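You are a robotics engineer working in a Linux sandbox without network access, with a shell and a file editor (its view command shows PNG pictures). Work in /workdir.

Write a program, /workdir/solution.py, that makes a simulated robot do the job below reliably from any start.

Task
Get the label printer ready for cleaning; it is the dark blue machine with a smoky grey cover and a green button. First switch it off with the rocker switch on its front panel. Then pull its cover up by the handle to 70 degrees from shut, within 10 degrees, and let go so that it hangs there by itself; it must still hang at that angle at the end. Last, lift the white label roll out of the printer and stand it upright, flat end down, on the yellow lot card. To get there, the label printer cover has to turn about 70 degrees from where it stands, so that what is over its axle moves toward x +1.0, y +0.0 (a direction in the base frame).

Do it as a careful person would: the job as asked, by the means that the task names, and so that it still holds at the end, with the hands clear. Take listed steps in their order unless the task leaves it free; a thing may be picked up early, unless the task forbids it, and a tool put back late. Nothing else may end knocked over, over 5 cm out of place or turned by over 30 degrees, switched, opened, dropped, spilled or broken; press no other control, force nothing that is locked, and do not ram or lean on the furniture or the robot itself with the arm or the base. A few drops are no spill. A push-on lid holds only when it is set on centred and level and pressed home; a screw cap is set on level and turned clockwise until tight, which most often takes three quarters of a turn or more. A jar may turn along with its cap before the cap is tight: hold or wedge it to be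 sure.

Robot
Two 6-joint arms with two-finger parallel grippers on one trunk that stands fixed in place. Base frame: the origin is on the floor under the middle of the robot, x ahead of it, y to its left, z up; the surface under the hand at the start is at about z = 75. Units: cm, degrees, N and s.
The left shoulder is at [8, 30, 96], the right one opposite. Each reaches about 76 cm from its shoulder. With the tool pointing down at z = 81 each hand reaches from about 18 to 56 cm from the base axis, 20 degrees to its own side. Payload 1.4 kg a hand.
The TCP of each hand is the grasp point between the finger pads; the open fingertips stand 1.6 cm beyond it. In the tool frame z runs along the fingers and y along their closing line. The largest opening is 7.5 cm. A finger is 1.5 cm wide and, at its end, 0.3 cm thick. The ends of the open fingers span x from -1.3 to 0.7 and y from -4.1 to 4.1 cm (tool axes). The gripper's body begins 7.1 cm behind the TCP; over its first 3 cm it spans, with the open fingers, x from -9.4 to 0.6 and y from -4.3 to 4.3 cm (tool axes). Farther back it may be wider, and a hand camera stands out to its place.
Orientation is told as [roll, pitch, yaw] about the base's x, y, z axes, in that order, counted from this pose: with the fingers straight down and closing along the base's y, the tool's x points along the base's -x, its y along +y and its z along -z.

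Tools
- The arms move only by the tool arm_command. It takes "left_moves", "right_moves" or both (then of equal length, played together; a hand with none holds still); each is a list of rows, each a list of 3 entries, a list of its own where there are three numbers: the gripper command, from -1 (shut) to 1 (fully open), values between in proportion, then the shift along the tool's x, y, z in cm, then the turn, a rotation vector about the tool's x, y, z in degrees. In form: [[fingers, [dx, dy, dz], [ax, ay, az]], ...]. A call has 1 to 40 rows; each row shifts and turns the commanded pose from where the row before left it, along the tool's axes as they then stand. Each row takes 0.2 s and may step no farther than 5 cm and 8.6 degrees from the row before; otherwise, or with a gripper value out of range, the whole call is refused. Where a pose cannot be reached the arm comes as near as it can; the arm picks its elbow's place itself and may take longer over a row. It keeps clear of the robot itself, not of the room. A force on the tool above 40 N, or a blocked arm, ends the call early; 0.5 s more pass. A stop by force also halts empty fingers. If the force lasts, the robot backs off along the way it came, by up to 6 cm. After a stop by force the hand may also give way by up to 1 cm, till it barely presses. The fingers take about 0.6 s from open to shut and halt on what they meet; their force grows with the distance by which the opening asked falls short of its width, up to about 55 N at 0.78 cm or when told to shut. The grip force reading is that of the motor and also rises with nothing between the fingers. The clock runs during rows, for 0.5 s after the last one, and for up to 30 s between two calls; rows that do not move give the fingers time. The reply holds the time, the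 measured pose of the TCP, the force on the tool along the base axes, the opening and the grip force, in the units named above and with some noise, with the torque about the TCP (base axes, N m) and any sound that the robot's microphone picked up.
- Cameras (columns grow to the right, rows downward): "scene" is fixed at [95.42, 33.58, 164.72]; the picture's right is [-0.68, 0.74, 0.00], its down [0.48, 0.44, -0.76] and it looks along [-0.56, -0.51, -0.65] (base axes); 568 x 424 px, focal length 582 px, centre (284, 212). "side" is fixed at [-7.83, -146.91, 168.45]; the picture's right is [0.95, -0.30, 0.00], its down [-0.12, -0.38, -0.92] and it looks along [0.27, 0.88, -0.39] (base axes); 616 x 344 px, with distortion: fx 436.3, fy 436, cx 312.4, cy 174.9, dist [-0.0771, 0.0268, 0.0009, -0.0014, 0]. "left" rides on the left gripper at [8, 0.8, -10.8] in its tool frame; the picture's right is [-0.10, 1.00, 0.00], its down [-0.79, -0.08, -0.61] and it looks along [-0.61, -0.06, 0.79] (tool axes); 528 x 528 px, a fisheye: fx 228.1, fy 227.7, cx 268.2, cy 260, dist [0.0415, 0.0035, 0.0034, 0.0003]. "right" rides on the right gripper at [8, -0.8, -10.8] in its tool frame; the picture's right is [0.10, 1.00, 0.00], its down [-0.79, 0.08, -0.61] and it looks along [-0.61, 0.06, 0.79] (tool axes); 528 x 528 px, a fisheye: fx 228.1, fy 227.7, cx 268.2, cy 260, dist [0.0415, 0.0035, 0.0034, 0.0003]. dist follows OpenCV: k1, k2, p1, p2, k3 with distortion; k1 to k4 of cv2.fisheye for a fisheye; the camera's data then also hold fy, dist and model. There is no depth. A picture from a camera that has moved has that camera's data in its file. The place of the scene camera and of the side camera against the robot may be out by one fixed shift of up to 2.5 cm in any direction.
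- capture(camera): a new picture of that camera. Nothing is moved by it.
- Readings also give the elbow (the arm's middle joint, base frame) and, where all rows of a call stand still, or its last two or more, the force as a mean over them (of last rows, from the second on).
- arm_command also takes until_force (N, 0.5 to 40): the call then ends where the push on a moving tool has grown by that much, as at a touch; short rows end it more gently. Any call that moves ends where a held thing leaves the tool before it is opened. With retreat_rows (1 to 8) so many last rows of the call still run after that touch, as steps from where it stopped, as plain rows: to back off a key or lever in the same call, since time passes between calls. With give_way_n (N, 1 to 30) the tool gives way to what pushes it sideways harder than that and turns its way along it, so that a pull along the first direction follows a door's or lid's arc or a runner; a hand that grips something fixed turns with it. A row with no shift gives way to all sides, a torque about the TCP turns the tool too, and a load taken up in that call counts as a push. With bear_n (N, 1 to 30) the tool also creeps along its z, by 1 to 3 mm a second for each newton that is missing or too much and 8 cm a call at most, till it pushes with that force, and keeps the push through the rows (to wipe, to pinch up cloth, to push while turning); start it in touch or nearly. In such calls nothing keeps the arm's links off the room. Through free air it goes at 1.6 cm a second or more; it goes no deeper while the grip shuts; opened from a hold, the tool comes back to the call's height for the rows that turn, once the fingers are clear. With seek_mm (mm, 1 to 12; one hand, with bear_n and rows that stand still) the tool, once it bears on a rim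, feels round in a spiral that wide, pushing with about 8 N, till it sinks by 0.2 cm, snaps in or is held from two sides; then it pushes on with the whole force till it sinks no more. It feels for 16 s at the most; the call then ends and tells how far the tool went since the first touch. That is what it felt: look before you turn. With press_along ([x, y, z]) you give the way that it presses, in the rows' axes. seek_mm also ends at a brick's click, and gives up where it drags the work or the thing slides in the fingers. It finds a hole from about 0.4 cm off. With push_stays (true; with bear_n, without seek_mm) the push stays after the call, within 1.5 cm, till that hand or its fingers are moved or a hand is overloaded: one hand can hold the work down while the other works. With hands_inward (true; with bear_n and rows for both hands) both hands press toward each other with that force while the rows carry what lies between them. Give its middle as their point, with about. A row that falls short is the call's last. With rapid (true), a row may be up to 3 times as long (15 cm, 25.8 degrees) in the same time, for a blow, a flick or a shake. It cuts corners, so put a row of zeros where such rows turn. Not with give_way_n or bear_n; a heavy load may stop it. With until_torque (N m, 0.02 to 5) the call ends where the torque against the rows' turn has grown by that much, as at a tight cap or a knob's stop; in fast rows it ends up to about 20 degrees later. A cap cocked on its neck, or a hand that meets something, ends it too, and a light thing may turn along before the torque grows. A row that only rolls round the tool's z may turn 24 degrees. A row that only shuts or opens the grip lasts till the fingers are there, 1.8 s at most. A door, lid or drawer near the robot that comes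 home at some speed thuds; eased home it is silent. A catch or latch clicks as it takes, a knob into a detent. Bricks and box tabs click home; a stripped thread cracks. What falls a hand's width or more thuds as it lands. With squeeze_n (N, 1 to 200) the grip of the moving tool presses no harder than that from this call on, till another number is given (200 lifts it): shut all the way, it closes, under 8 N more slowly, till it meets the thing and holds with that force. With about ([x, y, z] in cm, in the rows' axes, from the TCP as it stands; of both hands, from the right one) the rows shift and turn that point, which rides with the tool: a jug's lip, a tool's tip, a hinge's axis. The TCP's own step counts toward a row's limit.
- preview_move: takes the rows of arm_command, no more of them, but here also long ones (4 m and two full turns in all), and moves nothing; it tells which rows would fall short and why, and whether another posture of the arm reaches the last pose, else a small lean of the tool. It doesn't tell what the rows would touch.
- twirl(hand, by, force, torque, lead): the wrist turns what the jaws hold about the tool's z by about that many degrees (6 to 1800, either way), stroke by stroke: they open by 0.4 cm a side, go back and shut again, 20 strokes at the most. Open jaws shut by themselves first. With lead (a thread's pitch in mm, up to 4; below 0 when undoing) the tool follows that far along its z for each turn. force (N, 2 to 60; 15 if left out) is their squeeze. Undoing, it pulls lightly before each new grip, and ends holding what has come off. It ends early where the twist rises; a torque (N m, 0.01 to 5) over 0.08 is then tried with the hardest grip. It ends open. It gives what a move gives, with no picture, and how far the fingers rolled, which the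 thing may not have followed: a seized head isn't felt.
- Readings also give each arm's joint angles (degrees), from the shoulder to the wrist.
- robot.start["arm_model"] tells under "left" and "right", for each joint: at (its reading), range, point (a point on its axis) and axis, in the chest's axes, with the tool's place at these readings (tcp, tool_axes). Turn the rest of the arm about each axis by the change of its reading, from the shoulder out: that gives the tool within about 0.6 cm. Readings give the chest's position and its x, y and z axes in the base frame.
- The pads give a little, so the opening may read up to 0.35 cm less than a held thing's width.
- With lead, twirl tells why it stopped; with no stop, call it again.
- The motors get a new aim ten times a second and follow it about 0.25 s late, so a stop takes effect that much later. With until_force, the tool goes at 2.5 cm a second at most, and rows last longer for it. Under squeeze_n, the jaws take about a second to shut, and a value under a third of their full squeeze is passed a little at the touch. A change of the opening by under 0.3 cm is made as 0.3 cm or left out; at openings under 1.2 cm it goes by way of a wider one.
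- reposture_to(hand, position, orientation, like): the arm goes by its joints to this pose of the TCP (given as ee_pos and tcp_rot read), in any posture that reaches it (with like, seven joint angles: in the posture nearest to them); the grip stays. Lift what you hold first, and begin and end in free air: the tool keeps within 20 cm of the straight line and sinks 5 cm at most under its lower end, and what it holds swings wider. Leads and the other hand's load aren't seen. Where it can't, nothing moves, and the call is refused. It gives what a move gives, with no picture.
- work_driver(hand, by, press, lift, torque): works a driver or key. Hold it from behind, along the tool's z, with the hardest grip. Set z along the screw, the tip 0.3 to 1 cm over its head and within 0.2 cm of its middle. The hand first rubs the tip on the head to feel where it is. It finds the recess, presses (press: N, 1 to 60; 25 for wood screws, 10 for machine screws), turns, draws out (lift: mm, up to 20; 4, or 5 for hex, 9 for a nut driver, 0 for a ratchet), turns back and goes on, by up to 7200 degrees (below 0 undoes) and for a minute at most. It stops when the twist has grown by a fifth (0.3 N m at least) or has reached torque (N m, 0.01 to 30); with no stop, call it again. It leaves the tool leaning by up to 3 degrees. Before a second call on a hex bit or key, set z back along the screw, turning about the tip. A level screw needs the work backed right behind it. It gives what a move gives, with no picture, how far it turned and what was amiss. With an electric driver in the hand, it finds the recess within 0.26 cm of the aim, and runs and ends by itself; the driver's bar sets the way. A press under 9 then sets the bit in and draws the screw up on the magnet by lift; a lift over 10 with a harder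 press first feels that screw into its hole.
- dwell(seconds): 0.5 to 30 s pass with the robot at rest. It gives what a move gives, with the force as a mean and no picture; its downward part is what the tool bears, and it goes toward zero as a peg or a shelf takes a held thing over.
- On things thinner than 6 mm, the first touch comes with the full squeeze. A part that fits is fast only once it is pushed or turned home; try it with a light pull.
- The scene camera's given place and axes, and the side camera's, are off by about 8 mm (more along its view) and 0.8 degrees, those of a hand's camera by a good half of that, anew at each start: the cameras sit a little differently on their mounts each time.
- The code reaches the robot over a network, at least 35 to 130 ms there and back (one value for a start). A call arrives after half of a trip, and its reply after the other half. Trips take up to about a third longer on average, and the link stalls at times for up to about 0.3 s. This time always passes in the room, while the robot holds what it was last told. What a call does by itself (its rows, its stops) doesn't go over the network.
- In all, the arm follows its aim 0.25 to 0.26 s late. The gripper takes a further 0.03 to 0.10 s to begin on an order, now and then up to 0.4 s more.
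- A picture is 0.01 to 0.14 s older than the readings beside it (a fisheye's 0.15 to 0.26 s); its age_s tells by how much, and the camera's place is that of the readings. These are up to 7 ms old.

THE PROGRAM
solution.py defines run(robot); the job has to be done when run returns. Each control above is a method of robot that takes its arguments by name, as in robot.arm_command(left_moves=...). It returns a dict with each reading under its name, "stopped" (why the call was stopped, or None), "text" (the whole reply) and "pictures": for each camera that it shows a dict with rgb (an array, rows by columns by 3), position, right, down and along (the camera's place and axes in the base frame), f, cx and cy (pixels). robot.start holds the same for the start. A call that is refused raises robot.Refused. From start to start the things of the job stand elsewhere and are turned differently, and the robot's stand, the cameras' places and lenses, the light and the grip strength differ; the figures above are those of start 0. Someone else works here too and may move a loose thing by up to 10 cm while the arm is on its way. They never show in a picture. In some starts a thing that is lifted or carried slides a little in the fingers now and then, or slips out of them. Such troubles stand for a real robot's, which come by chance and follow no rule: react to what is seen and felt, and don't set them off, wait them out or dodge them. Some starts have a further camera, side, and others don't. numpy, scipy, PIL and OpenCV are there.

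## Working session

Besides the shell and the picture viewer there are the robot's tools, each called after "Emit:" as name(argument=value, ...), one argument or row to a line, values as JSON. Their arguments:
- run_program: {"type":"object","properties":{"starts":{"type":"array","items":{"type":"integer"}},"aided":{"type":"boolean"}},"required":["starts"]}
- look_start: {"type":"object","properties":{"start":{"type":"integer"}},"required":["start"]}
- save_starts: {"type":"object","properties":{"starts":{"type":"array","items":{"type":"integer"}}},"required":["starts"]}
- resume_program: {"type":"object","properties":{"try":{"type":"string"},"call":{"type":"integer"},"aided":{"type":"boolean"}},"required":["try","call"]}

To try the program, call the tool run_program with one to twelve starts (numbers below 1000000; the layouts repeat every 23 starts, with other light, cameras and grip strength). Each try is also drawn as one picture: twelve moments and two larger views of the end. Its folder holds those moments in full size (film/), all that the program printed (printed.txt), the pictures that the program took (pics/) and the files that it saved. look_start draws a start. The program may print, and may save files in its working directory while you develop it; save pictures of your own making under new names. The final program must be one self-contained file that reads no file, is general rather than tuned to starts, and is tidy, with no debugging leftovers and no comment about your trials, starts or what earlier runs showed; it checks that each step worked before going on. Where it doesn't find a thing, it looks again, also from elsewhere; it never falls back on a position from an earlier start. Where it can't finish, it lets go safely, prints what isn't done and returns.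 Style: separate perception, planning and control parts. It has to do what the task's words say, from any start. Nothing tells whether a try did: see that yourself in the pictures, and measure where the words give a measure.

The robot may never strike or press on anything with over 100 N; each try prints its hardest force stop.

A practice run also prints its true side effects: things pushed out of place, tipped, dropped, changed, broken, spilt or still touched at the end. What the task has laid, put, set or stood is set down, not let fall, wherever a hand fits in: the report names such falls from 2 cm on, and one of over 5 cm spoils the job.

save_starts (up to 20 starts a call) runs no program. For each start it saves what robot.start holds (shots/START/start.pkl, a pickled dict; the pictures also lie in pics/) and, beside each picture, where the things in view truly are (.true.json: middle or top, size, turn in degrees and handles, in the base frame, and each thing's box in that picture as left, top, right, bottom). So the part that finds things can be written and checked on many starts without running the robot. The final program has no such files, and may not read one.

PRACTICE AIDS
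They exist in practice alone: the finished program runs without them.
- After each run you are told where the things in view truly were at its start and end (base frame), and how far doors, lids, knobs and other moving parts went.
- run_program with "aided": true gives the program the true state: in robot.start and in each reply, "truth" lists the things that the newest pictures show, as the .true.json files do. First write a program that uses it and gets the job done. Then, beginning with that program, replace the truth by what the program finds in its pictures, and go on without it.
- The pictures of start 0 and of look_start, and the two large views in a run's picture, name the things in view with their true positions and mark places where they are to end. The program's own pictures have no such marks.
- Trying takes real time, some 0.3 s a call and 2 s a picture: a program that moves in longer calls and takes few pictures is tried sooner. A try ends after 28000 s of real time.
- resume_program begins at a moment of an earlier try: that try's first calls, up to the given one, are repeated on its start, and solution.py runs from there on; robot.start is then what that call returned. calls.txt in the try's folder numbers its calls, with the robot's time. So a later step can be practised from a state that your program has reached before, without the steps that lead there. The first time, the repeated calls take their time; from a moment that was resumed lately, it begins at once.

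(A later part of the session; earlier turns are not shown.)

```bash
cd /workdir && sed -n 860,1261p solution.py
```

```text
            for _ in range(count):
                rows.append([fingers, (pose.R.T @ shift / count).tolist(), (swing / count).tolist()])
                pose = Pose(pose.p + shift / count, pose.R @ turn(swing / count))
        return rows

    def _send(self, commands, pace, rest=1, **options):
        """Go through commanded poses at `pace` cm a row; False if the arm was stopped or fell short."""
        rows = self._rows(commands + commands[-1:] * rest, pace, min(7.0, 4 * pace))
        for first in range(0, len(rows), 40):
            self.reply = self.robot.arm_command(right_moves=rows[first:first + 40], **options)
            if self.reply["stopped"] or "out of reach" in self.reply["text"]:
                self.told, self.lead = self.reading, NONE
                return False
        self.told = commands[-1]
        return True

    def can_go(self, *way):
        """Whether these poses are in reach and clear of the robot's own body."""
        rows = self._rows(self._commands(way), 400, 180)
        return "fall short" not in self.robot.preview_move(right_moves=rows)["text"]

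    def move(self, *way, opening=None, pace=3.0):
        """Go through the poses in free air; False if the arm was stopped or fell short."""
        if opening is not None:
            self.told_opening = opening
        arrived = self._send(self._commands(way), pace)
        self.lead = self._capped(way[-1].p - self.pose.p) if arrived else NONE
        return arrived

    def push(self, pose, force):
        """Aim for a pose nearby and push beyond it with `force`; False if the arm was stopped."""
        self.lead = NONE
        return self._send(self._commands([pose], force), 1.2)

    def step(self, pose):
        """One short, slow move with the lead as it stands."""
        return self._send(self._commands([pose.shifted(self.lead)]), 0.6)

    def creep(self, pose, stride=1.0, tries=3):
        """Go straight to a pose in short steps, learning the lead on the way; returns the distance left."""
        start = self.pose
        count = int(np.linalg.norm(pose.p - start.p) / stride) + 1
        for k in range(1, count + tries + 1):
            goal = start.toward(pose, min(1.0, k / count))
            if not self.step(goal):
                break
            miss = goal.p - self.pose.p
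            if k >= count and np.linalg.norm(miss) < 0.2:
                break
            self.lead = self._capped(self.lead + 0.6 * miss)
        return np.linalg.norm(pose.p - self.pose.p)

    @staticmethod
    def _capped(lead):
        return lead / max(1.0, np.linalg.norm(lead) / 1.8)

    def sink(self, depth):
        """Go down by at most `depth`, until something bears the hand, and take the pressure off again."""
        start, heights = self.pose, []
        for drop in np.arange(0.4, depth, 0.4):
            moved = self.step(start.shifted(-drop * Z))
            heights.append(self.pose.p[2])
            if not moved or len(heights) > 3 and heights[-4] - heights[-1] < 0.45:
                break
        self.step(start.shifted((self.pose.p[2] - start.p[2] - 0.2) * Z))

    def grip(self, opening, squeeze=200):
        self.told_opening = opening
        self._send([self.told], 1.0, rest=4, squeeze_n=squeeze)

    def look(self):
        picture = Picture(self.robot.capture(camera="right")["pictures"]["right"])
        return View.past_gripper(picture, self.mount, self.opening).seen_from(self.pose @ self.mount)

    def learn(self, camera):
        self.calibration.learn(self.reading, self.joints, camera @ self.mount.inverse())


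class Job:
    """The steps of the job, each checked by the camera, and what is known about the things so far."""

    def __init__(self, robot):
        self.arm = Arm(robot)
        self.cover = 0.0  # the cover's angle
        self.card = None  # the card's pose where it was last seen
        self.held = None  # the roll's pose in the hand while it is held

    def go(self, *way, **options):
        if not self.arm.move(*way, **options) and np.linalg.norm(self.arm.pose.p - way[-1].p) > 3:
            raise Trouble("the arm did not get where it had to go")

    def reach(self, *way, **options):
        """Go through poses that may lie at the limit of the arm's reach."""
        self.go(*(within_reach(self.arm.calibration, pose) for pose in way), **options)

    def look(self):
        """A new view and whether the printer showed in it; if so, the hand's pose is corrected by it."""
        view = self.arm.look()
        if self.held is not None:
            view = view.without((self.arm.pose @ self.held).outward(roll_hull(0.3)))
        camera = locate_camera(view, shut=self.cover < 3)
        if camera is None:
            return view, False
        self.arm.learn(camera)
        return view.seen_from(camera), True

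    def look_at_printer(self, pose, **options):
        """Go to a pose and get a view that shows the printer, from there or from farther back."""
        for distance in (0, 3, 6):
            self.go(pose.backed(distance), **options)
            view, located = self.look()
            if located:
                return view
        raise Trouble("the printer was lost from sight")

    # ---- Getting its bearings

    def find_bearings(self):
        arm = self.arm
        above = Pose(arm.pose.p + (-4, 0, 9), attitude(90))
        self.go(above, opening=3.5)
        for pose in FINGER_VIEWS:
            self.go(pose)
            mount = measure_mount(arm.look().picture, arm.mount, arm.opening)
            if mount is not None:
                arm.mount = mount
                break
        self.go(above)
        for pose in SEARCH_VIEWS:
            self.go(pose)
            view = arm.look()
            printer = find_printer(view)
            if printer is not None:
                arm.calibration.place_printer(printer)
                arm.learn(printer.inverse() @ view.camera)
                return
        raise Trouble("the printer was not found")

    # ---- The switch

    def switch_off(self):
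        pushes = 0
        while display_is_lit(self.look_at_printer(switch_pose(3, 5), opening=0)):
            if pushes == 4:
                raise Trouble("the display stays lit")
            self.push_switch(out=1.3 - 0.15 * pushes)
            pushes += 1

    def push_switch(self, out):
        """Set the fingertip behind the lever and push it down the panel, harder and harder, until it clicks."""
        arm = self.arm
        self.go(switch_pose(2.8, out + 0.4), pace=1.0)
        self.look()
        arm.creep(switch_pose(2.0, out), tries=2)
        arm.creep(switch_pose(1.0, out), tries=0)
        for force in range(2, 33, 2):
            up, rise = (arm.pose.p - switch_pose(0, out).p) @ np.column_stack([SLOPE, FACING])
            way = unit(-SLOPE - np.clip(0.1 + 0.8 * (rise - 0.3), 0.08, 0.35) * FACING)
            if up < -1.3 or not arm.push(switch_pose(min(0.8, up - 0.2), out), force * way):
                break
            if arm.clicked and force > 2:
                break
        arm.move(switch_pose(0.5, 1.3), pace=1.5)
        self.go(switch_pose(1.5, 3))

    # ---- The cover

    def raise_cover(self):
        """Bring the cover to its angle, unless it is seen to hang there."""
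        for _ in range(4):
            if self.cover > 0 and abs(self.check_cover() - COVER_GOAL) < 5:
                return
            self.go(Pose((-4, 0, 20 + self.cover / 7), attitude(30)), opening=3)
            if self.take_handle():
                self.swing_cover()
            self.leave_handle()
        raise Trouble("the cover does not stay at its angle")

    def check_cover(self):
        """Measure the cover's angle; where its handle shows from nowhere, it is taken to be shut."""
        for pose in (FRONT_VIEW, Pose((1, 0, 29), attitude(20, 0, 90)), FRONT_VIEW.shifted((-2, -8, -3))):
            self.go(pose, opening=FULL_OPENING)
            angle = measure_cover(self.look()[0])
            if angle is not None:
                break
        self.cover = angle or 0.0
        return self.cover

    def take_handle(self):
        grasp = handle_pose(self.cover)
        for distance in (7, 3.5):
            self.go(grasp.backed(distance))
            self.look()
        self.arm.creep(grasp, stride=1.2, tries=1)
        self.arm.grip(0, squeeze=25)
        return self.holds_handle()

    def holds_handle(self):
        return 0.4 < self.arm.opening < 1.6

    def swing_cover(self):
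        """Follow the handle's arc, adding force for as long as the cover lags behind."""
        arm, force = self.arm, 0.0
        sense = np.sign(COVER_GOAL - self.cover)
        for _ in range(60):
            aim = self.cover + np.clip(COVER_GOAL + sense - self.cover, -3, 3)
            moved = arm.push(handle_pose(aim), force * opening_way(aim))
            self.cover = max(0.0, handle_angle(arm.pose))
            force += 0.5 * (aim - self.cover)
            if not (moved and self.holds_handle()) or abs(force) > 36 or sense * (COVER_GOAL - self.cover) < 0.7:
                break
        arm.push(arm.pose, NONE)

    def leave_handle(self):
        """Draw the open fingers off the bar, a little upward because the arm sags as it comes back."""
        arm = self.arm
        arm.grip(3)
        arm.creep(arm.pose.backed(3).shifted(0.8 * Z), stride=0.8, tries=0)
        self.go(arm.pose.backed(5).shifted(Z), pace=1.5)
        self.go(Pose((0, 0, arm.pose.p[2]), attitude(15, 0, 90)))

    # ---- The roll

    def move_roll(self):
        self.search_table(self.sees_card, "the lot card was not found")
        roll = None
        for _ in range(12):
            if roll is None:
                roll = self.search_roll()
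            if roll[0] > BAY_FRONT:
                self.fetch_from_bay(roll)
            else:
                self.fetch_from_table(roll)
            roll = self.set_down() if self.held is not None else None
            if roll is not None and is_on_card(roll, self.card):
                return
        raise Trouble("the roll does not get onto the card")

    def sees_card(self, view):
        card = find_card(view, *TABLE_AREA)
        self.card = card or self.card
        return card

    def sees_roll_on_table(self, view):
        """The roll's place if it stands on the table and the card is seen too."""
        roll = find_roll(view, *TABLE_AREA, TABLE)
        return roll if roll is not None and self.sees_card(view.without(roll + roll_hull(0.1))) else None

    def search_table(self, sees, complaint):
        for pose in TABLE_VIEWS:
            self.go(pose, opening=FULL_OPENING)
            found = sees(self.look()[0])
            if found is not None:
                return found
        raise Trouble(complaint)

    def search_roll(self):
        for pose in BAY_VIEWS:
            self.reach(pose, opening=FULL_OPENING)
            roll = find_roll(self.look()[0], *BAY_AREA, BAY_FLOOR)
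            if roll is not None:
                return roll
        return self.search_table(self.sees_roll_on_table, "the roll is not seen standing in the bay or on the table")

    def look_again(self, roll):
        """The roll's place from close by, or None if it is no longer about where it was."""
        around = np.array([-1.0, 1.0])
        seen = find_roll(self.look()[0], roll[0] + around, roll[1] + around, roll[2] - ROLL_HEIGHT)
        return seen if seen is not None and np.linalg.norm(seen - roll) < 1.8 else None

    def fetch_from_bay(self, roll):
        """Lift the roll out, or else draw it nearer if the hand cannot yet pinch it."""
        arm = self.arm
        pinch = plan_pinch(arm.calibration, arm.mount, self.cover, roll)
        if pinch is None:
            self.drag(roll)
        elif self.pinch(roll, *pinch):
            roll = arm.pose.outward(self.held.p)
            if self.carry(*plan_lift(arm.calibration, roll, self.held), pace=1.0):
                self.carry(standing_pose(np.array([1.0, 0.0, RIM_HEIGHT + 4]), self.held, 15), pace=2.0)

    def fetch_from_table(self, roll):
        held = pinch_pose(NONE, 52, 0).inverse()
        if self.pinch(roll, 52, self.free_heading(roll - ROLL_HEIGHT * Z, held)):
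            self.carry(self.arm.pose.shifted(9 * Z), pace=1.0)

    def drag(self, roll):
        arm = self.arm
        way = plan_drag(arm.calibration, arm.mount, self.cover, roll)
        self.reach(Pose((8, 0, 21), way[0].R), way[0].backed(6).shifted(Z), opening=0)
        seen = self.look_again(roll)
        if seen is not None:
            arm.creep(way[0].shifted(seen - roll).backed(2).shifted(0.5 * Z), stride=1.5)
            arm.creep(way[0].shifted(seen - roll), tries=1)
            for pose in way[1:]:
                arm.creep(pose, stride=1.2, tries=0)
        self.reach(arm.pose.shifted(3 * Z), Pose((7, 0, 21), arm.pose.R), pace=1.5)

    def pinch(self, roll, dip, heading):
        """Pinch the roll's wall; where that fails, the hand is drawn back open."""
        arm = self.arm
        ready = pinch_pose(roll, dip, heading).backed(6).shifted(Z)
        self.reach(ready.shifted(4 * Z), ready, opening=PINCH_OPENING)
        roll = self.look_again(roll)
        if roll is not None:
            grasp = pinch_pose(roll, dip, heading)
            arm.creep(grasp.backed(2.5).shifted(0.3 * Z), stride=1.5)
            for least_opening in (1.9, 1.7):  # the deeper the finger sits in the core, the wider the grip
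                if arm.creep(grasp, stride=0.9, tries=1) > 1.0:
                    break
                arm.grip(0, squeeze=35)
                if least_opening < arm.opening < 3.0:
                    self.held = grasp.inverse() @ Pose(roll + turn(Z * heading) @ PINCH_DRIFT)
                    return True
                arm.grip(PINCH_OPENING)
        self.reach(ready, ready.shifted(4 * Z), pace=1.5)
        return False

    def carry(self, *way, **options):
        """Move with the roll; False if it has left the fingers."""
        arrived = self.arm.move(*way, **options)
        if not arrived:
            self.arm.grip(0, squeeze=35)
        if self.arm.opening < 1.0:
            self.held = None
            self.reach(self.arm.pose.shifted(3 * Z - 2 * X), opening=PINCH_OPENING, pace=1.5)
        elif not arrived and np.linalg.norm(self.arm.pose.p - way[-1].p) > 2:
            raise Trouble("the arm was stopped while it carried the roll")
        return self.held is not None

    def free_heading(self, place, held):
        """The straightest heading at which the hand can work at a place on the table, clear of the robot."""
        for margin, headings in ((1.2, range(40, 77, 4)), (0.0, range(68, 93, 4))):
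            for heading in headings:
                low = standing_pose(place - margin * X - Z, held, heading)
                if self.arm.can_go(low.shifted(11 * Z), low):
                    return heading
        raise Trouble("the place on the table is out of reach")

    def hover(self, height):
        """Hold the roll over the card and look at that again; True if it lies right below."""
        place = self.card.p
        pose = standing_pose(place + height * Z, self.held, self.free_heading(place, self.held))
        return self.carry(pose, pace=2.0) and self.sees_card(self.look()[0]) and \
            np.linalg.norm(self.card.p - place) < 2.5

    def set_down(self):
        """Stand the held roll on the card; returns where it is then seen, or None."""
        arm = self.arm
        for height in (9, 9, 14, 9):
            if self.held is None or self.hover(height) and height < 10:
                break
        if self.held is None:
            return None
        standing = standing_pose(self.card.p, self.held, self.free_heading(self.card.p, self.held))
        if not self.carry(standing.shifted(4 * Z), pace=1.0):
            return None
        arm.creep(standing.shifted(1.8 * Z))
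        self.release_roll(4.5)
        return self.search_table(self.sees_roll_on_table, "the roll is not seen standing on the table")

    def release_roll(self, depth):
        """Lower the roll until it stands, open the fingers and raise them out of it."""
        arm = self.arm
        arm.sink(depth)
        arm.grip(PINCH_OPENING)
        self.held, start = None, arm.pose
        arm.step(start.backed(1).shifted(2.5 * Z))
        self.go(start.backed(2).shifted(10 * Z), pace=2.0)

    # ---- The end

    def let_go(self):
        """Put down or release whatever the hand holds, and draw it back."""
        arm = self.arm
        if self.held is not None:
            self.release_roll(arm.pose.p[2] - TABLE)
        else:
            arm.push(arm.pose, NONE)
            arm.grip(max(3.0, arm.opening))
            arm.move(arm.pose.backed(5), pace=1.0)


def run(robot):
    job = Job(robot)
    steps = [("finding the printer", job.find_bearings),
             ("switching the printer off", job.switch_off),
             ("raising the cover", job.raise_cover),
             ("standing the roll on the lot card", job.move_roll),
             ("making sure that the cover still hangs at its angle", job.raise_cover)]
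    for number, (_, step) in enumerate(steps):
        try:
            step()
        except (Trouble, robot.Refused) as trouble:
            print("Stopped:", trouble)
            print("Not done:", "; ".join(name for name, _ in steps[number:]))
            try:
                job.let_go()
            except (Trouble, robot.Refused) as more:
                print("The hand could not be drawn back:", more)
            return
    print("The printer is off, its cover hangs at %.0f degrees and the roll stands on the lot card." % job.cover)
```

View /workdir/runs/022_start1013/film.png

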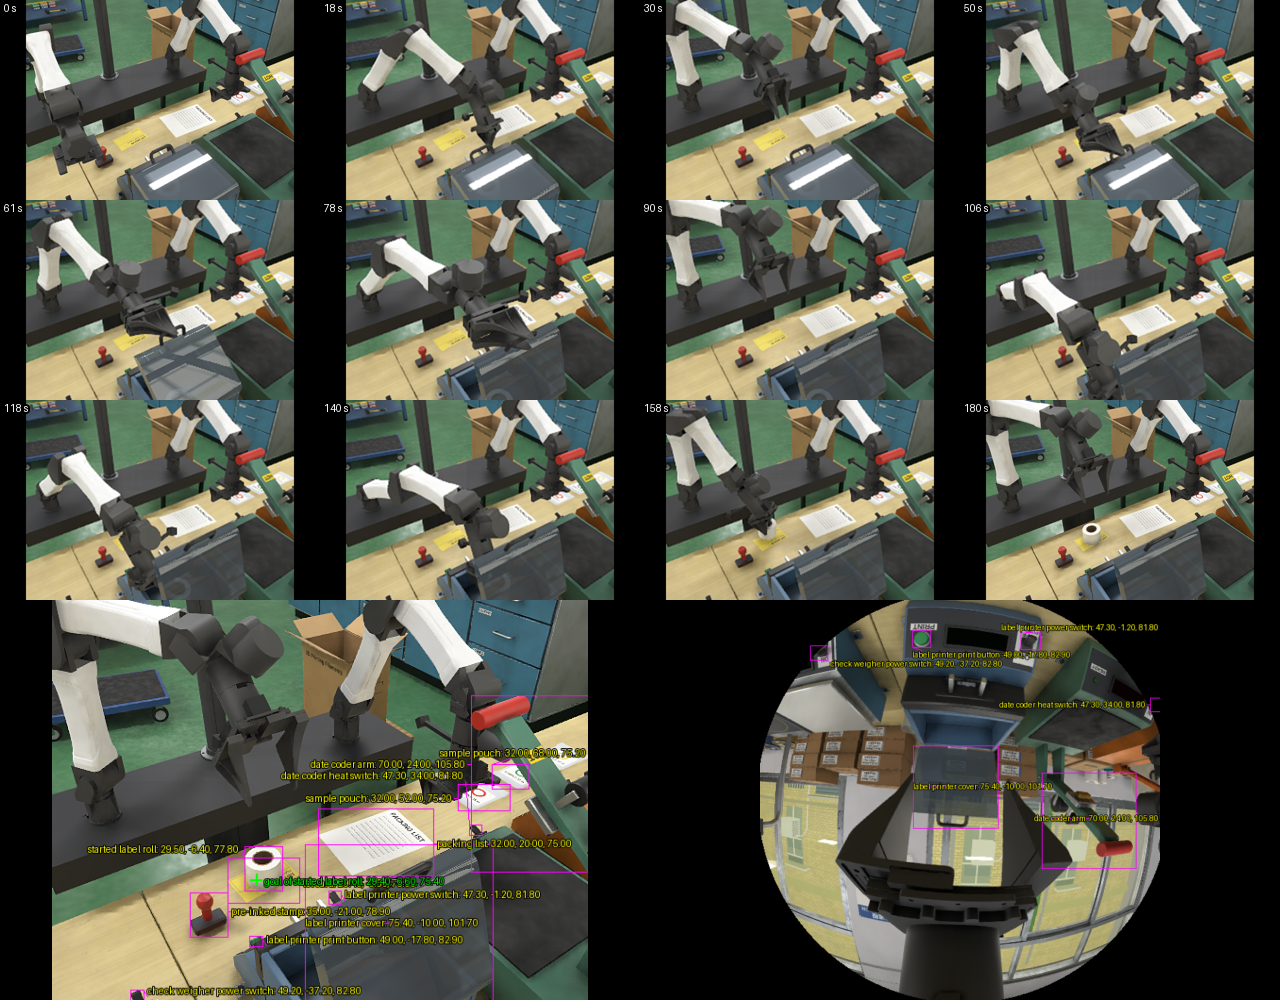

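Emit:
run_program(
  starts=[1021,1023,1024,1025,1026,1027,1028,1029,1030,1031,1032,1033],
  aided=false,
)

```text
start 1021: the program ran to its end; ended at 191 s after 138 calls; force stops 0; side effects: none; picture: runs/023_start1021/film.png
truly, at the start (base frame, cm): label printer power switch middle [48.2, -1.2, 82.8], turned to 50.0 degrees (shut 0.0, open 50.0); label printer cover middle [67.9, -10.0, 92.8], turned to -0.0 degrees (shut 0.0, open 100.0); lot card middle [29.0, -7.0, 75.0], turned -85.0 degrees; date coder heat switch middle [47.3, 34.0, 81.8], turned to -0.0 degrees (shut 0.0, open 50.0); check weigher power switch middle [49.2, -37.2, 82.8], turned to 50.0 degrees (shut 0.0, open 50.0); pre-inked stamp middle [35.0, -21.0, 78.9], turned -90.0 degrees; label printer print button middle [49.0, -17.8, 82.9], slid to -0.0 (shut 0.0, open 0.5); packing list middle [32.0, 20.0, 75.0], its own corners [[23.9, 10.0, 75.0], [38.6, 9.0, 75.0], [40.1, 30.0, 75.0], [25.4, 31.0, 75.0]], 100% lying open; sample pouch middle [32.0, 52.0, 75.2]; check weigher tare button middle [50.0, -58.0, 82.9], slid to -0.0 (shut 0.0, open 0.5); check weigher pan middle [65.5, -48.0, 86.8], slid to -0.0 (shut -0.3, open 1.1); pouch sealer time dial middle [47.9, 62.0, 82.2], turned to 0.0 degrees (shut 0.0, open 120.0); date coder arm middle [70.0, 24.0, 105.8], turned to -0.0 degrees (shut 0.0, open 34.0); pouch sealer power switch middle [48.2, 69.5, 82.8], turned to 50.0 degrees (shut 0.0, open 50.0); sample pouch middle [32.0, 68.0, 75.2]; code scanner power switch middle [49.2, -72.0, 82.8], turned to 50.0 degrees (shut 0.0, open 50.0)
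truly, at the end (base frame, cm): label printer power switch middle [47.3, -1.2, 81.8], turned to -0.0 degrees (shut 0.0, open 50.0); label printer cover middle [75.4, -10.0, 101.7], turned to 68.6 degrees (shut 0.0, open 100.0); started label roll middle [28.9, -6.9, 77.8], turned -45.0 degrees; lot card middle [29.0, -7.0, 75.0], turned -86.0 degrees; date coder heat switch middle [47.3, 34.0, 81.8], turned to -0.0 degrees (shut 0.0, open 50.0); packing list middle [32.0, 20.0, 75.0], its own corners [[23.9, 10.0, 75.0], [38.6, 9.0, 75.0], [40.1, 30.0, 75.0], [25.4, 31.0, 75.0]], 100% lying open; label printer print button middle [49.0, -17.8, 82.9], slid to -0.0 (shut 0.0, open 0.5); sample pouch middle [32.0, 52.0, 75.2]; pre-inked stamp middle [35.0, -21.0, 78.9], turned -90.0 degrees; pouch sealer time dial middle [47.9, 62.0, 82.2], turned to 0.0 degrees (shut 0.0, open 120.0); date coder arm middle [70.0, 24.0, 105.8], turned to -0.0 degrees (shut 0.0, open 34.0); check weigher power switch middle [49.2, -37.2, 82.8], turned to 50.0 degrees (shut 0.0, open 50.0); pouch sealer power switch middle [48.2, 69.5, 82.8], turned to 50.0 degrees (shut 0.0, open 50.0); sample pouch middle [32.0, 68.0, 75.2]
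truly, parts that move: label printer power switch turns from 0 (shut) to 50 (open) degrees: 50 at the start, -0 to 50 on the way, -0 at the end; label printer cover turns from 0 (shut) to 100 (open) degrees: -0 at the start, -0 to 68.7 on the way, 68.6 at the end; date coder heat switch turns from 0 (shut) to 50 (open) degrees: -0 at the start, -0 to -0 on the way, -0 at the end; check weigher power switch turns from 0 (shut) to 50 (open) degrees: 50 at the start, 50 to 50 on the way, 50 at the end; label printer print button slides from 0 (shut) to 5 (open) mm: -0 at the start, -0 to -0 on the way, -0 at the end; check weigher tare button slides from 0 (shut) to 5 (open) mm: -0 at the start, -0 to -0 on the way, -0 at the end; check weigher pan slides from -3 (shut) to 11 (open) mm: -0 at the start, -0 to -0 on the way, -0 at the end; pouch sealer time dial turns from 0 (shut) to 120 (open) degrees: 0 at the start, 0 to 0 on the way, 0 at the end
The printer is off, its cover hangs at 70 degrees and the roll stands on the lot card.

start 1023: the program ran to its end; ended at 147 s after 121 calls; force stops 0; side effects: none; picture: runs/023_start1023/film.png
truly, at the start (base frame, cm): label printer power switch middle [43.2, -6.2, 82.8], turned to 50.0 degrees (shut 0.0, open 50.0); label printer cover middle [62.9, -15.0, 92.8], turned to -0.0 degrees (shut 0.0, open 100.0); lot card middle [24.0, -12.0, 75.0], turned -85.0 degrees; date coder heat switch middle [42.3, 29.0, 81.8], turned to -0.0 degrees (shut 0.0, open 50.0); label printer print button middle [44.0, -22.8, 82.9], slid to -0.0 (shut 0.0, open 0.5); check weigher power switch middle [44.2, -42.2, 82.8], turned to 50.0 degrees (shut 0.0, open 50.0); pre-inked stamp middle [30.0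, -26.0, 78.9], turned -90.0 degrees; packing list middle [27.0, 15.0, 75.0], its own corners [[18.9, 5.0, 75.0], [33.6, 4.0, 75.0], [35.1, 25.0, 75.0], [20.4, 26.0, 75.0]], 100% lying open; sample pouch middle [27.0, 47.0, 75.2]; pouch sealer time dial middle [42.9, 57.0, 82.2], turned to 0.0 degrees (shut 0.0, open 120.0); check weigher pan middle [60.5, -53.0, 86.8], slid to -0.0 (shut -0.3, open 1.1); date coder arm middle [65.0, 19.0, 105.8], turned to -0.0 degrees (shut 0.0, open 34.0); check weigher tare button middle [45.0, -63.0, 82.9], slid to -0.0 (shut 0.0, open 0.5); pouch sealer power switch middle [43.2, 64.5, 82.8], turned to 50.0 degrees (shut 0.0, open 50.0); sample pouch middle [27.0, 63.0, 75.2]; pouch sealer arm middle [62.4, 60.0, 96.4], turned to -0.0 degrees (shut 0.0, open 32.0)
truly, at the end (base frame, cm): label printer power switch middle [42.3, -6.2, 81.8], turned to -0.0 degrees (shut 0.0, open 50.0); label printer cover middle [70.5, -15.0, 101.7], turned to 69.0 degrees (shut 0.0, open 100.0); started label roll middle [24.5, -11.9, 77.8], turned 28.0 degrees; lot card middle [24.3, -11.8, 75.0], turned -85.0 degrees; date coder heat switch middle [42.3, 29.0, 81.8], turned to -0.0 degrees (shut 0.0, open 50.0); packing list middle [27.0, 15.0, 75.0], its own corners [[18.9, 5.0, 75.0], [33.6, 4.0, 75.0], [35.1, 25.0, 75.0], [20.4, 26.0, 75.0]], 100% lying open; sample pouch middle [27.0, 47.0, 75.2]; label printer print button middle [44.0, -22.8, 82.9], slid to -0.0 (shut 0.0, open 0.5); pouch sealer time dial middle [42.9, 57.0, 82.2], turned to 0.0 degrees (shut 0.0, open 120.0); pre-inked stamp middle [30.0, -26.0, 78.9], turned -90.0 degrees; date coder arm middle [65.0, 19.0, 105.8], turned to -0.0 degrees (shut 0.0, open 34.0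); pouch sealer power switch middle [43.2, 64.5, 82.8], turned to 50.0 degrees (shut 0.0, open 50.0); check weigher power switch middle [44.2, -42.2, 82.8], turned to 50.0 degrees (shut 0.0, open 50.0); sample pouch middle [27.0, 63.0, 75.2]; pouch sealer arm middle [62.4, 60.0, 96.4], turned to -0.0 degrees (shut 0.0, open 32.0)
truly, parts that move: label printer power switch turns from 0 (shut) to 50 (open) degrees: 50 at the start, -0 to 50 on the way, -0 at the end; label printer cover turns from 0 (shut) to 100 (open) degrees: -0 at the start, -0 to 69 on the way, 69 at the end; date coder heat switch turns from 0 (shut) to 50 (open) degrees: -0 at the start, -0 to -0 on the way, -0 at the end; label printer print button slides from 0 (shut) to 5 (open) mm: -0 at the start, -0 to -0 on the way, -0 at the end; check weigher power switch turns from 0 (shut) to 50 (open) degrees: 50 at the start, 50 to 50 on the way, 50 at the end; pouch sealer time dial turns from 0 (shut) to 120 (open) degrees: 0 at the start, 0 to 0 on the way, 0 at the end; check weigher pan slides from -3 (shut) to 11 (open) mm: -0 at the start, -0 to -0 on the way, -0 at the end; date coder arm turns from 0 (shut) to 34 (open) degrees: -0 at the start, -0 to -0 on the way, -0 at the end
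The printer is off, its cover hangs at 71 degrees and the roll stands on the lot card.

start 1024: the program ran to its end; ended at 252 s after 206 calls; force stops 0; side effects: label roll in tipped; lot card was pushed out of place; picture: runs/023_start1024/film.png
truly, at the start (base frame, cm): label printer power switch middle [48.2, -1.2, 82.8], turned to 50.0 degrees (shut 0.0, open 50.0); label printer cover middle [67.9, -10.0, 92.8], turned to -0.0 degrees (shut 0.0, open 100.0); lot card middle [29.0, -7.0, 75.0], turned -85.0 degrees; date coder heat switch middle [47.3, 34.0, 81.8], turned to -0.0 degrees (shut 0.0, open 50.0); check weigher power switch middle [49.2, -37.2, 82.8], turned to 50.0 degrees (shut 0.0, open 50.0); pre-inked stamp middle [35.0, -21.0, 78.9], turned -90.0 degrees; label printer print button middle [49.0, -17.8, 82.9], slid to -0.0 (shut 0.0, open 0.5); packing list middle [32.0, 20.0, 75.0], its own corners [[23.9, 10.0, 75.0], [38.6, 9.0, 75.0], [40.1, 30.0, 75.0], [25.4, 31.0, 75.0]], 100% lying open; sample pouch middle [32.0, 52.0, 75.2]; check weigher tare button middle [50.0, -58.0, 82.9], slid to -0.0 (shut 0.0, open 0.5); check weigher pan middle [65.5, -48.0, 86.8], slid to -0.0 (shut -0.3, open 1.1); pouch sealer time dial middle [47.9, 62.0, 82.2], turned to 0.0 degrees (shut 0.0, open 120.0); date coder arm middle [70.0, 24.0, 105.8], turned to -0.0 degrees (shut 0.0, open 34.0); pouch sealer power switch middle [48.2, 69.5, 82.8], turned to 50.0 degrees (shut 0.0, open 50.0); sample pouch middle [32.0, 68.0, 75.2]; code scanner power switch middle [49.2, -72.0, 82.8], turned to 50.0 degrees (shut 0.0, open 50.0)
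truly, at the end (base frame, cm): label printer power switch middle [47.3, -1.2, 81.8], turned to -0.0 degrees (shut 0.0, open 50.0); label printer cover middle [75.5, -10.0, 101.7], turned to 69.1 degrees (shut 0.0, open 100.0); started label roll middle [21.2, -5.0, 77.8], turned 169.0 degrees; lot card middle [21.0, -5.0, 75.0], turned -79.0 degrees; date coder heat switch middle [47.3, 34.0, 81.8], turned to -0.0 degrees (shut 0.0, open 50.0); packing list middle [32.0, 20.0, 75.0], its own corners [[23.9, 10.0, 75.0], [38.6, 9.0, 75.0], [40.1, 30.0, 75.0], [25.4, 31.0, 75.0]], 100% lying open; label printer print button middle [49.0, -17.8, 82.9], slid to -0.0 (shut 0.0, open 0.5); sample pouch middle [32.0, 52.0, 75.2]; pre-inked stamp middle [35.0, -21.0, 78.9], turned -90.0 degrees; pouch sealer time dial middle [47.9, 62.0, 82.2], turned to 0.0 degrees (shut 0.0, open 120.0); date coder arm middle [70.0, 24.0, 105.8], turned to -0.0 degrees (shut 0.0, open 34.0); check weigher power switch middle [49.2, -37.2, 82.8], turned to 50.0 degrees (shut 0.0, open 50.0); pouch sealer power switch middle [48.2, 69.5, 82.8], turned to 50.0 degrees (shut 0.0, open 50.0); sample pouch middle [32.0, 68.0, 75.2]
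truly, parts that move: label printer power switch turns from 0 (shut) to 50 (open) degrees: 50 at the start, -0 to 50 on the way, -0 at the end; label printer cover turns from 0 (shut) to 100 (open) degrees: -0 at the start, -0 to 69.2 on the way, 69.1 at the end; date coder heat switch turns from 0 (shut) to 50 (open) degrees: -0 at the start, -0 to -0 on the way, -0 at the end; check weigher power switch turns from 0 (shut) to 50 (open) degrees: 50 at the start, 50 to 50 on the way, 50 at the end; label printer print button slides from 0 (shut) to 5 (open) mm: -0 at the start, -0 to -0 on the way, -0 at the end; check weigher tare button slides from 0 (shut) to 5 (open) mm: -0 at the start, -0 to -0 on the way, -0 at the end; check weigher pan slides from -3 (shut) to 11 (open) mm: -0 at the start, -0 to -0 on the way, -0 at the end; pouch sealer time dial turns from 0 (shut) to 120 (open) degrees: 0 at the start, 0 to 0 on the way, 0 at the end
The printer is off, its cover hangs at 72 degrees and the roll stands on the lot card.

start 1025: the program ran to its end; ended at 163 s after 124 calls; force stops 0; side effects: label roll in tipped; label roll in was dropped, not set down; picture: runs/023_start1025/film.png
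truly, at the start (base frame, cm): label printer power switch middle [48.2, -1.2, 82.8], turned to 50.0 degrees (shut 0.0, open 50.0); label printer cover middle [67.9, -10.0, 92.8], turned to -0.0 degrees (shut 0.0, open 100.0); lot card middle [29.0, -7.0, 75.0], turned -85.0 degrees; date coder heat switch middle [47.3, 34.0, 81.8], turned to -0.0 degrees (shut 0.0, open 50.0); check weigher power switch middle [49.2, -37.2, 82.8], turned to 50.0 degrees (shut 0.0, open 50.0); pre-inked stamp middle [35.0, -21.0, 78.9], turned -90.0 degrees; label printer print button middle [49.0, -17.8, 82.9], slid to -0.0 (shut 0.0, open 0.5); packing list middle [32.0, 20.0, 75.0], its own corners [[23.9, 10.0, 75.0], [38.6, 9.0, 75.0], [40.1, 30.0, 75.0], [25.4, 31.0, 75.0]], 100% lying open; sample pouch middle [32.0, 52.0, 75.2]; check weigher tare button middle [50.0, -58.0, 82.9], slid to -0.0 (shut 0.0, open 0.5); check weigher pan middle [65.5, -48.0, 86.8], slid to -0.0 (shut -0.3, open 1.1); pouch sealer time dial middle [47.9, 62.0, 82.2], turned to 0.0 degrees (shut 0.0, open 120.0); date coder arm middle [70.0, 24.0, 105.8], turned to -0.0 degrees (shut 0.0, open 34.0); pouch sealer power switch middle [48.2, 69.5, 82.8], turned to 50.0 degrees (shut 0.0, open 50.0); sample pouch middle [32.0, 68.0, 75.2]; code scanner power switch middle [49.2, -72.0, 82.8], turned to 50.0 degrees (shut 0.0, open 50.0)
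truly, at the end (base frame, cm): label printer power switch middle [47.3, -1.2, 81.8], turned to -0.0 degrees (shut 0.0, open 50.0); label printer cover middle [75.7, -10.0, 101.8], turned to 70.2 degrees (shut 0.0, open 100.0); started label roll middle [65.6, -10.7, 88.4], turned -90.0 degrees; lot card middle [29.0, -7.0, 75.0], turned -85.0 degrees; date coder heat switch middle [47.3, 34.0, 81.8], turned to -0.0 degrees (shut 0.0, open 50.0); packing list middle [32.0, 20.0, 75.0], its own corners [[23.9, 10.0, 75.0], [38.6, 9.0, 75.0], [40.1, 30.0, 75.0], [25.4, 31.0, 75.0]], 100% lying open; label printer print button middle [49.0, -17.8, 82.9], slid to -0.0 (shut 0.0, open 0.5); pre-inked stamp middle [35.0, -21.0, 78.9], turned -90.0 degrees; sample pouch middle [32.0, 52.0, 75.2]; pouch sealer time dial middle [47.9, 62.0, 82.2], turned to 0.0 degrees (shut 0.0, open 120.0); date coder arm middle [70.0, 24.0, 105.8], turned to -0.0 degrees (shut 0.0, open 34.0); check weigher power switch middle [49.2, -37.2, 82.8], turned to 50.0 degrees (shut 0.0, open 50.0); pouch sealer power switch middle [48.2, 69.5, 82.8], turned to 50.0 degrees (shut 0.0, open 50.0); sample pouch middle [32.0, 68.0, 75.2]
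truly, parts that move: label printer power switch turns from 0 (shut) to 50 (open) degrees: 50 at the start, -0 to 50 on the way, -0 at the end; label printer cover turns from 0 (shut) to 100 (open) degrees: -0 at the start, -0 to 70.3 on the way, 70.2 at the end; date coder heat switch turns from 0 (shut) to 50 (open) degrees: -0 at the start, -0 to -0 on the way, -0 at the end; check weigher power switch turns from 0 (shut) to 50 (open) degrees: 50 at the start, 50 to 50 on the way, 50 at the end; label printer print button slides from 0 (shut) to 5 (open) mm: -0 at the start, -0 to -0 on the way, -0 at the end; check weigher tare button slides from 0 (shut) to 5 (open) mm: -0 at the start, -0 to -0 on the way, -0 at the end; check weigher pan slides from -3 (shut) to 11 (open) mm: -0 at the start, -0 to -0 on the way, -0 at the end; pouch sealer time dial turns from 0 (shut) to 120 (open) degrees: 0 at the start, 0 to 0 on the way, 0 at the end
Stopped: the arm did not get where it had to go
Not done: standing the roll on the lot card; making sure that the cover still hangs at its angle

start 1026: the program ran to its end; ended at 206 s after 150 calls; force stops 0; side effects: none; picture: runs/023_start1026/film.png
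truly, at the start (base frame, cm): label printer power switch middle [48.2, -1.2, 82.8], turned to 50.0 degrees (shut 0.0, open 50.0); label printer cover middle [67.9, -10.0, 92.8], turned to -0.0 degrees (shut 0.0, open 100.0); lot card middle [29.0, -7.0, 75.0], turned -85.0 degrees; date coder heat switch middle [47.3, 34.0, 81.8], turned to -0.0 degrees (shut 0.0, open 50.0); check weigher power switch middle [49.2, -37.2, 82.8], turned to 50.0 degrees (shut 0.0, open 50.0); pre-inked stamp middle [35.0, -21.0, 78.9], turned -90.0 degrees; label printer print button middle [49.0, -17.8, 82.9], slid to -0.0 (shut 0.0, open 0.5); packing list middle [32.0, 20.0, 75.0], its own corners [[23.9, 10.0, 75.0], [38.6, 9.0, 75.0], [40.1, 30.0, 75.0], [25.4, 31.0, 75.0]], 100% lying open; sample pouch middle [32.0, 52.0, 75.2]; check weigher tare button middle [50.0, -58.0, 82.9], slid to -0.0 (shut 0.0, open 0.5); check weigher pan middle [65.5, -48.0, 86.8], slid to -0.0 (shut -0.3, open 1.1); pouch sealer time dial middle [47.9, 62.0, 82.2], turned to 0.0 degrees (shut 0.0, open 120.0); date coder arm middle [70.0, 24.0, 105.8], turned to -0.0 degrees (shut 0.0, open 34.0); pouch sealer power switch middle [48.2, 69.5, 82.8], turned to 50.0 degrees (shut 0.0, open 50.0); sample pouch middle [32.0, 68.0, 75.2]; code scanner power switch middle [49.2, -72.0, 82.8], turned to 50.0 degrees (shut 0.0, open 50.0)
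truly, at the end (base frame, cm): label printer power switch middle [47.3, -1.2, 81.8], turned to -0.0 degrees (shut 0.0, open 50.0); label printer cover middle [75.5, -10.0, 101.7], turned to 69.1 degrees (shut 0.0, open 100.0); started label roll middle [29.3, -6.6, 77.8], turned 164.0 degrees; lot card middle [29.3, -6.7, 75.0], turned -85.0 degrees; date coder heat switch middle [47.3, 34.0, 81.8], turned to -0.0 degrees (shut 0.0, open 50.0); packing list middle [32.0, 20.0, 75.0], its own corners [[23.9, 10.0, 75.0], [38.6, 9.0, 75.0], [40.1, 30.0, 75.0], [25.4, 31.0, 75.0]], 100% lying open; label printer print button middle [49.0, -17.8, 82.9], slid to -0.0 (shut 0.0, open 0.5); sample pouch middle [32.0, 52.0, 75.2]; pre-inked stamp middle [35.0, -21.0, 78.9], turned -90.0 degrees; pouch sealer time dial middle [47.9, 62.0, 82.2], turned to 0.0 degrees (shut 0.0, open 120.0); date coder arm middle [70.0, 24.0, 105.8], turned to -0.0 degrees (shut 0.0, open 34.0); check weigher power switch middle [49.2, -37.2, 82.8], turned to 50.0 degrees (shut 0.0, open 50.0); pouch sealer power switch middle [48.2, 69.5, 82.8], turned to 50.0 degrees (shut 0.0, open 50.0); sample pouch middle [32.0, 68.0, 75.2]
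truly, parts that move: label printer power switch turns from 0 (shut) to 50 (open) degrees: 50 at the start, -0 to 50 on the way, -0 at the end; label printer cover turns from 0 (shut) to 100 (open) degrees: -0 at the start, -0 to 69.2 on the way, 69.1 at the end; date coder heat switch turns from 0 (shut) to 50 (open) degrees: -0 at the start, -0 to -0 on the way, -0 at the end; check weigher power switch turns from 0 (shut) to 50 (open) degrees: 50 at the start, 50 to 50 on the way, 50 at the end; label printer print button slides from 0 (shut) to 5 (open) mm: -0 at the start, -0 to -0 on the way, -0 at the end; check weigher tare button slides from 0 (shut) to 5 (open) mm: -0 at the start, -0 to -0 on the way, -0 at the end; check weigher pan slides from -3 (shut) to 11 (open) mm: -0 at the start, -0 to -0 on the way, -0 at the end; pouch sealer time dial turns from 0 (shut) to 120 (open) degrees: 0 at the start, 0 to 0 on the way, 0 at the end
The printer is off, its cover hangs at 69 degrees and the roll stands on the lot card.

start 1027: the program ran to its end; ended at 166 s after 134 calls; force stops 1, the hardest at 40 N; side effects: none; picture: runs/023_start1027/film.png
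truly, at the start (base frame, cm): label printer power switch middle [48.2, -1.2, 82.8], turned to 50.0 degrees (shut 0.0, open 50.0); label printer cover middle [67.9, -10.0, 92.8], turned to -0.0 degrees (shut 0.0, open 100.0); lot card middle [29.0, -7.0, 75.0], turned -85.0 degrees; date coder heat switch middle [47.3, 34.0, 81.8], turned to -0.0 degrees (shut 0.0, open 50.0); check weigher power switch middle [49.2, -37.2, 82.8], turned to 50.0 degrees (shut 0.0, open 50.0); pre-inked stamp middle [35.0, -21.0, 78.9], turned -90.0 degrees; label printer print button middle [49.0, -17.8, 82.9], slid to -0.0 (shut 0.0, open 0.5); packing list middle [32.0, 20.0, 75.0], its own corners [[23.9, 10.0, 75.0], [38.6, 9.0, 75.0], [40.1, 30.0, 75.0], [25.4, 31.0, 75.0]], 100% lying open; sample pouch middle [32.0, 52.0, 75.2]; check weigher tare button middle [50.0, -58.0, 82.9], slid to -0.0 (shut 0.0, open 0.5); check weigher pan middle [65.5, -48.0, 86.8], slid to -0.0 (shut -0.3, open 1.1); pouch sealer time dial middle [47.9, 62.0, 82.2], turned to 0.0 degrees (shut 0.0, open 120.0); date coder arm middle [70.0, 24.0, 105.8], turned to -0.0 degrees (shut 0.0, open 34.0); pouch sealer power switch middle [48.2, 69.5, 82.8], turned to 50.0 degrees (shut 0.0, open 50.0); sample pouch middle [32.0, 68.0, 75.2]; code scanner power switch middle [49.2, -72.0, 82.8], turned to 50.0 degrees (shut 0.0, open 50.0)
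truly, at the end (base frame, cm): label printer power switch middle [47.3, -1.2, 81.8], turned to -0.0 degrees (shut 0.0, open 50.0); label printer cover middle [75.5, -10.0, 101.7], turned to 69.2 degrees (shut 0.0, open 100.0); started label roll middle [29.0, -7.0, 77.8], turned -87.0 degrees; lot card middle [29.0, -7.0, 75.0], turned -85.0 degrees; date coder heat switch middle [47.3, 34.0, 81.8], turned to -0.0 degrees (shut 0.0, open 50.0); packing list middle [32.0, 20.0, 75.0], its own corners [[23.9, 10.0, 75.0], [38.6, 9.0, 75.0], [40.1, 30.0, 75.0], [25.4, 31.0, 75.0]], 100% lying open; label printer print button middle [49.0, -17.8, 82.9], slid to -0.0 (shut 0.0, open 0.5); sample pouch middle [32.0, 52.0, 75.2]; pre-inked stamp middle [35.0, -21.0, 78.9], turned -90.0 degrees; pouch sealer time dial middle [47.9, 62.0, 82.2], turned to 0.0 degrees (shut 0.0, open 120.0); date coder arm middle [70.0, 24.0, 105.8], turned to -0.0 degrees (shut 0.0, open 34.0); check weigher power switch middle [49.2, -37.2, 82.8], turned to 50.0 degrees (shut 0.0, open 50.0); pouch sealer power switch middle [48.2, 69.5, 82.8], turned to 50.0 degrees (shut 0.0, open 50.0); sample pouch middle [32.0, 68.0, 75.2]
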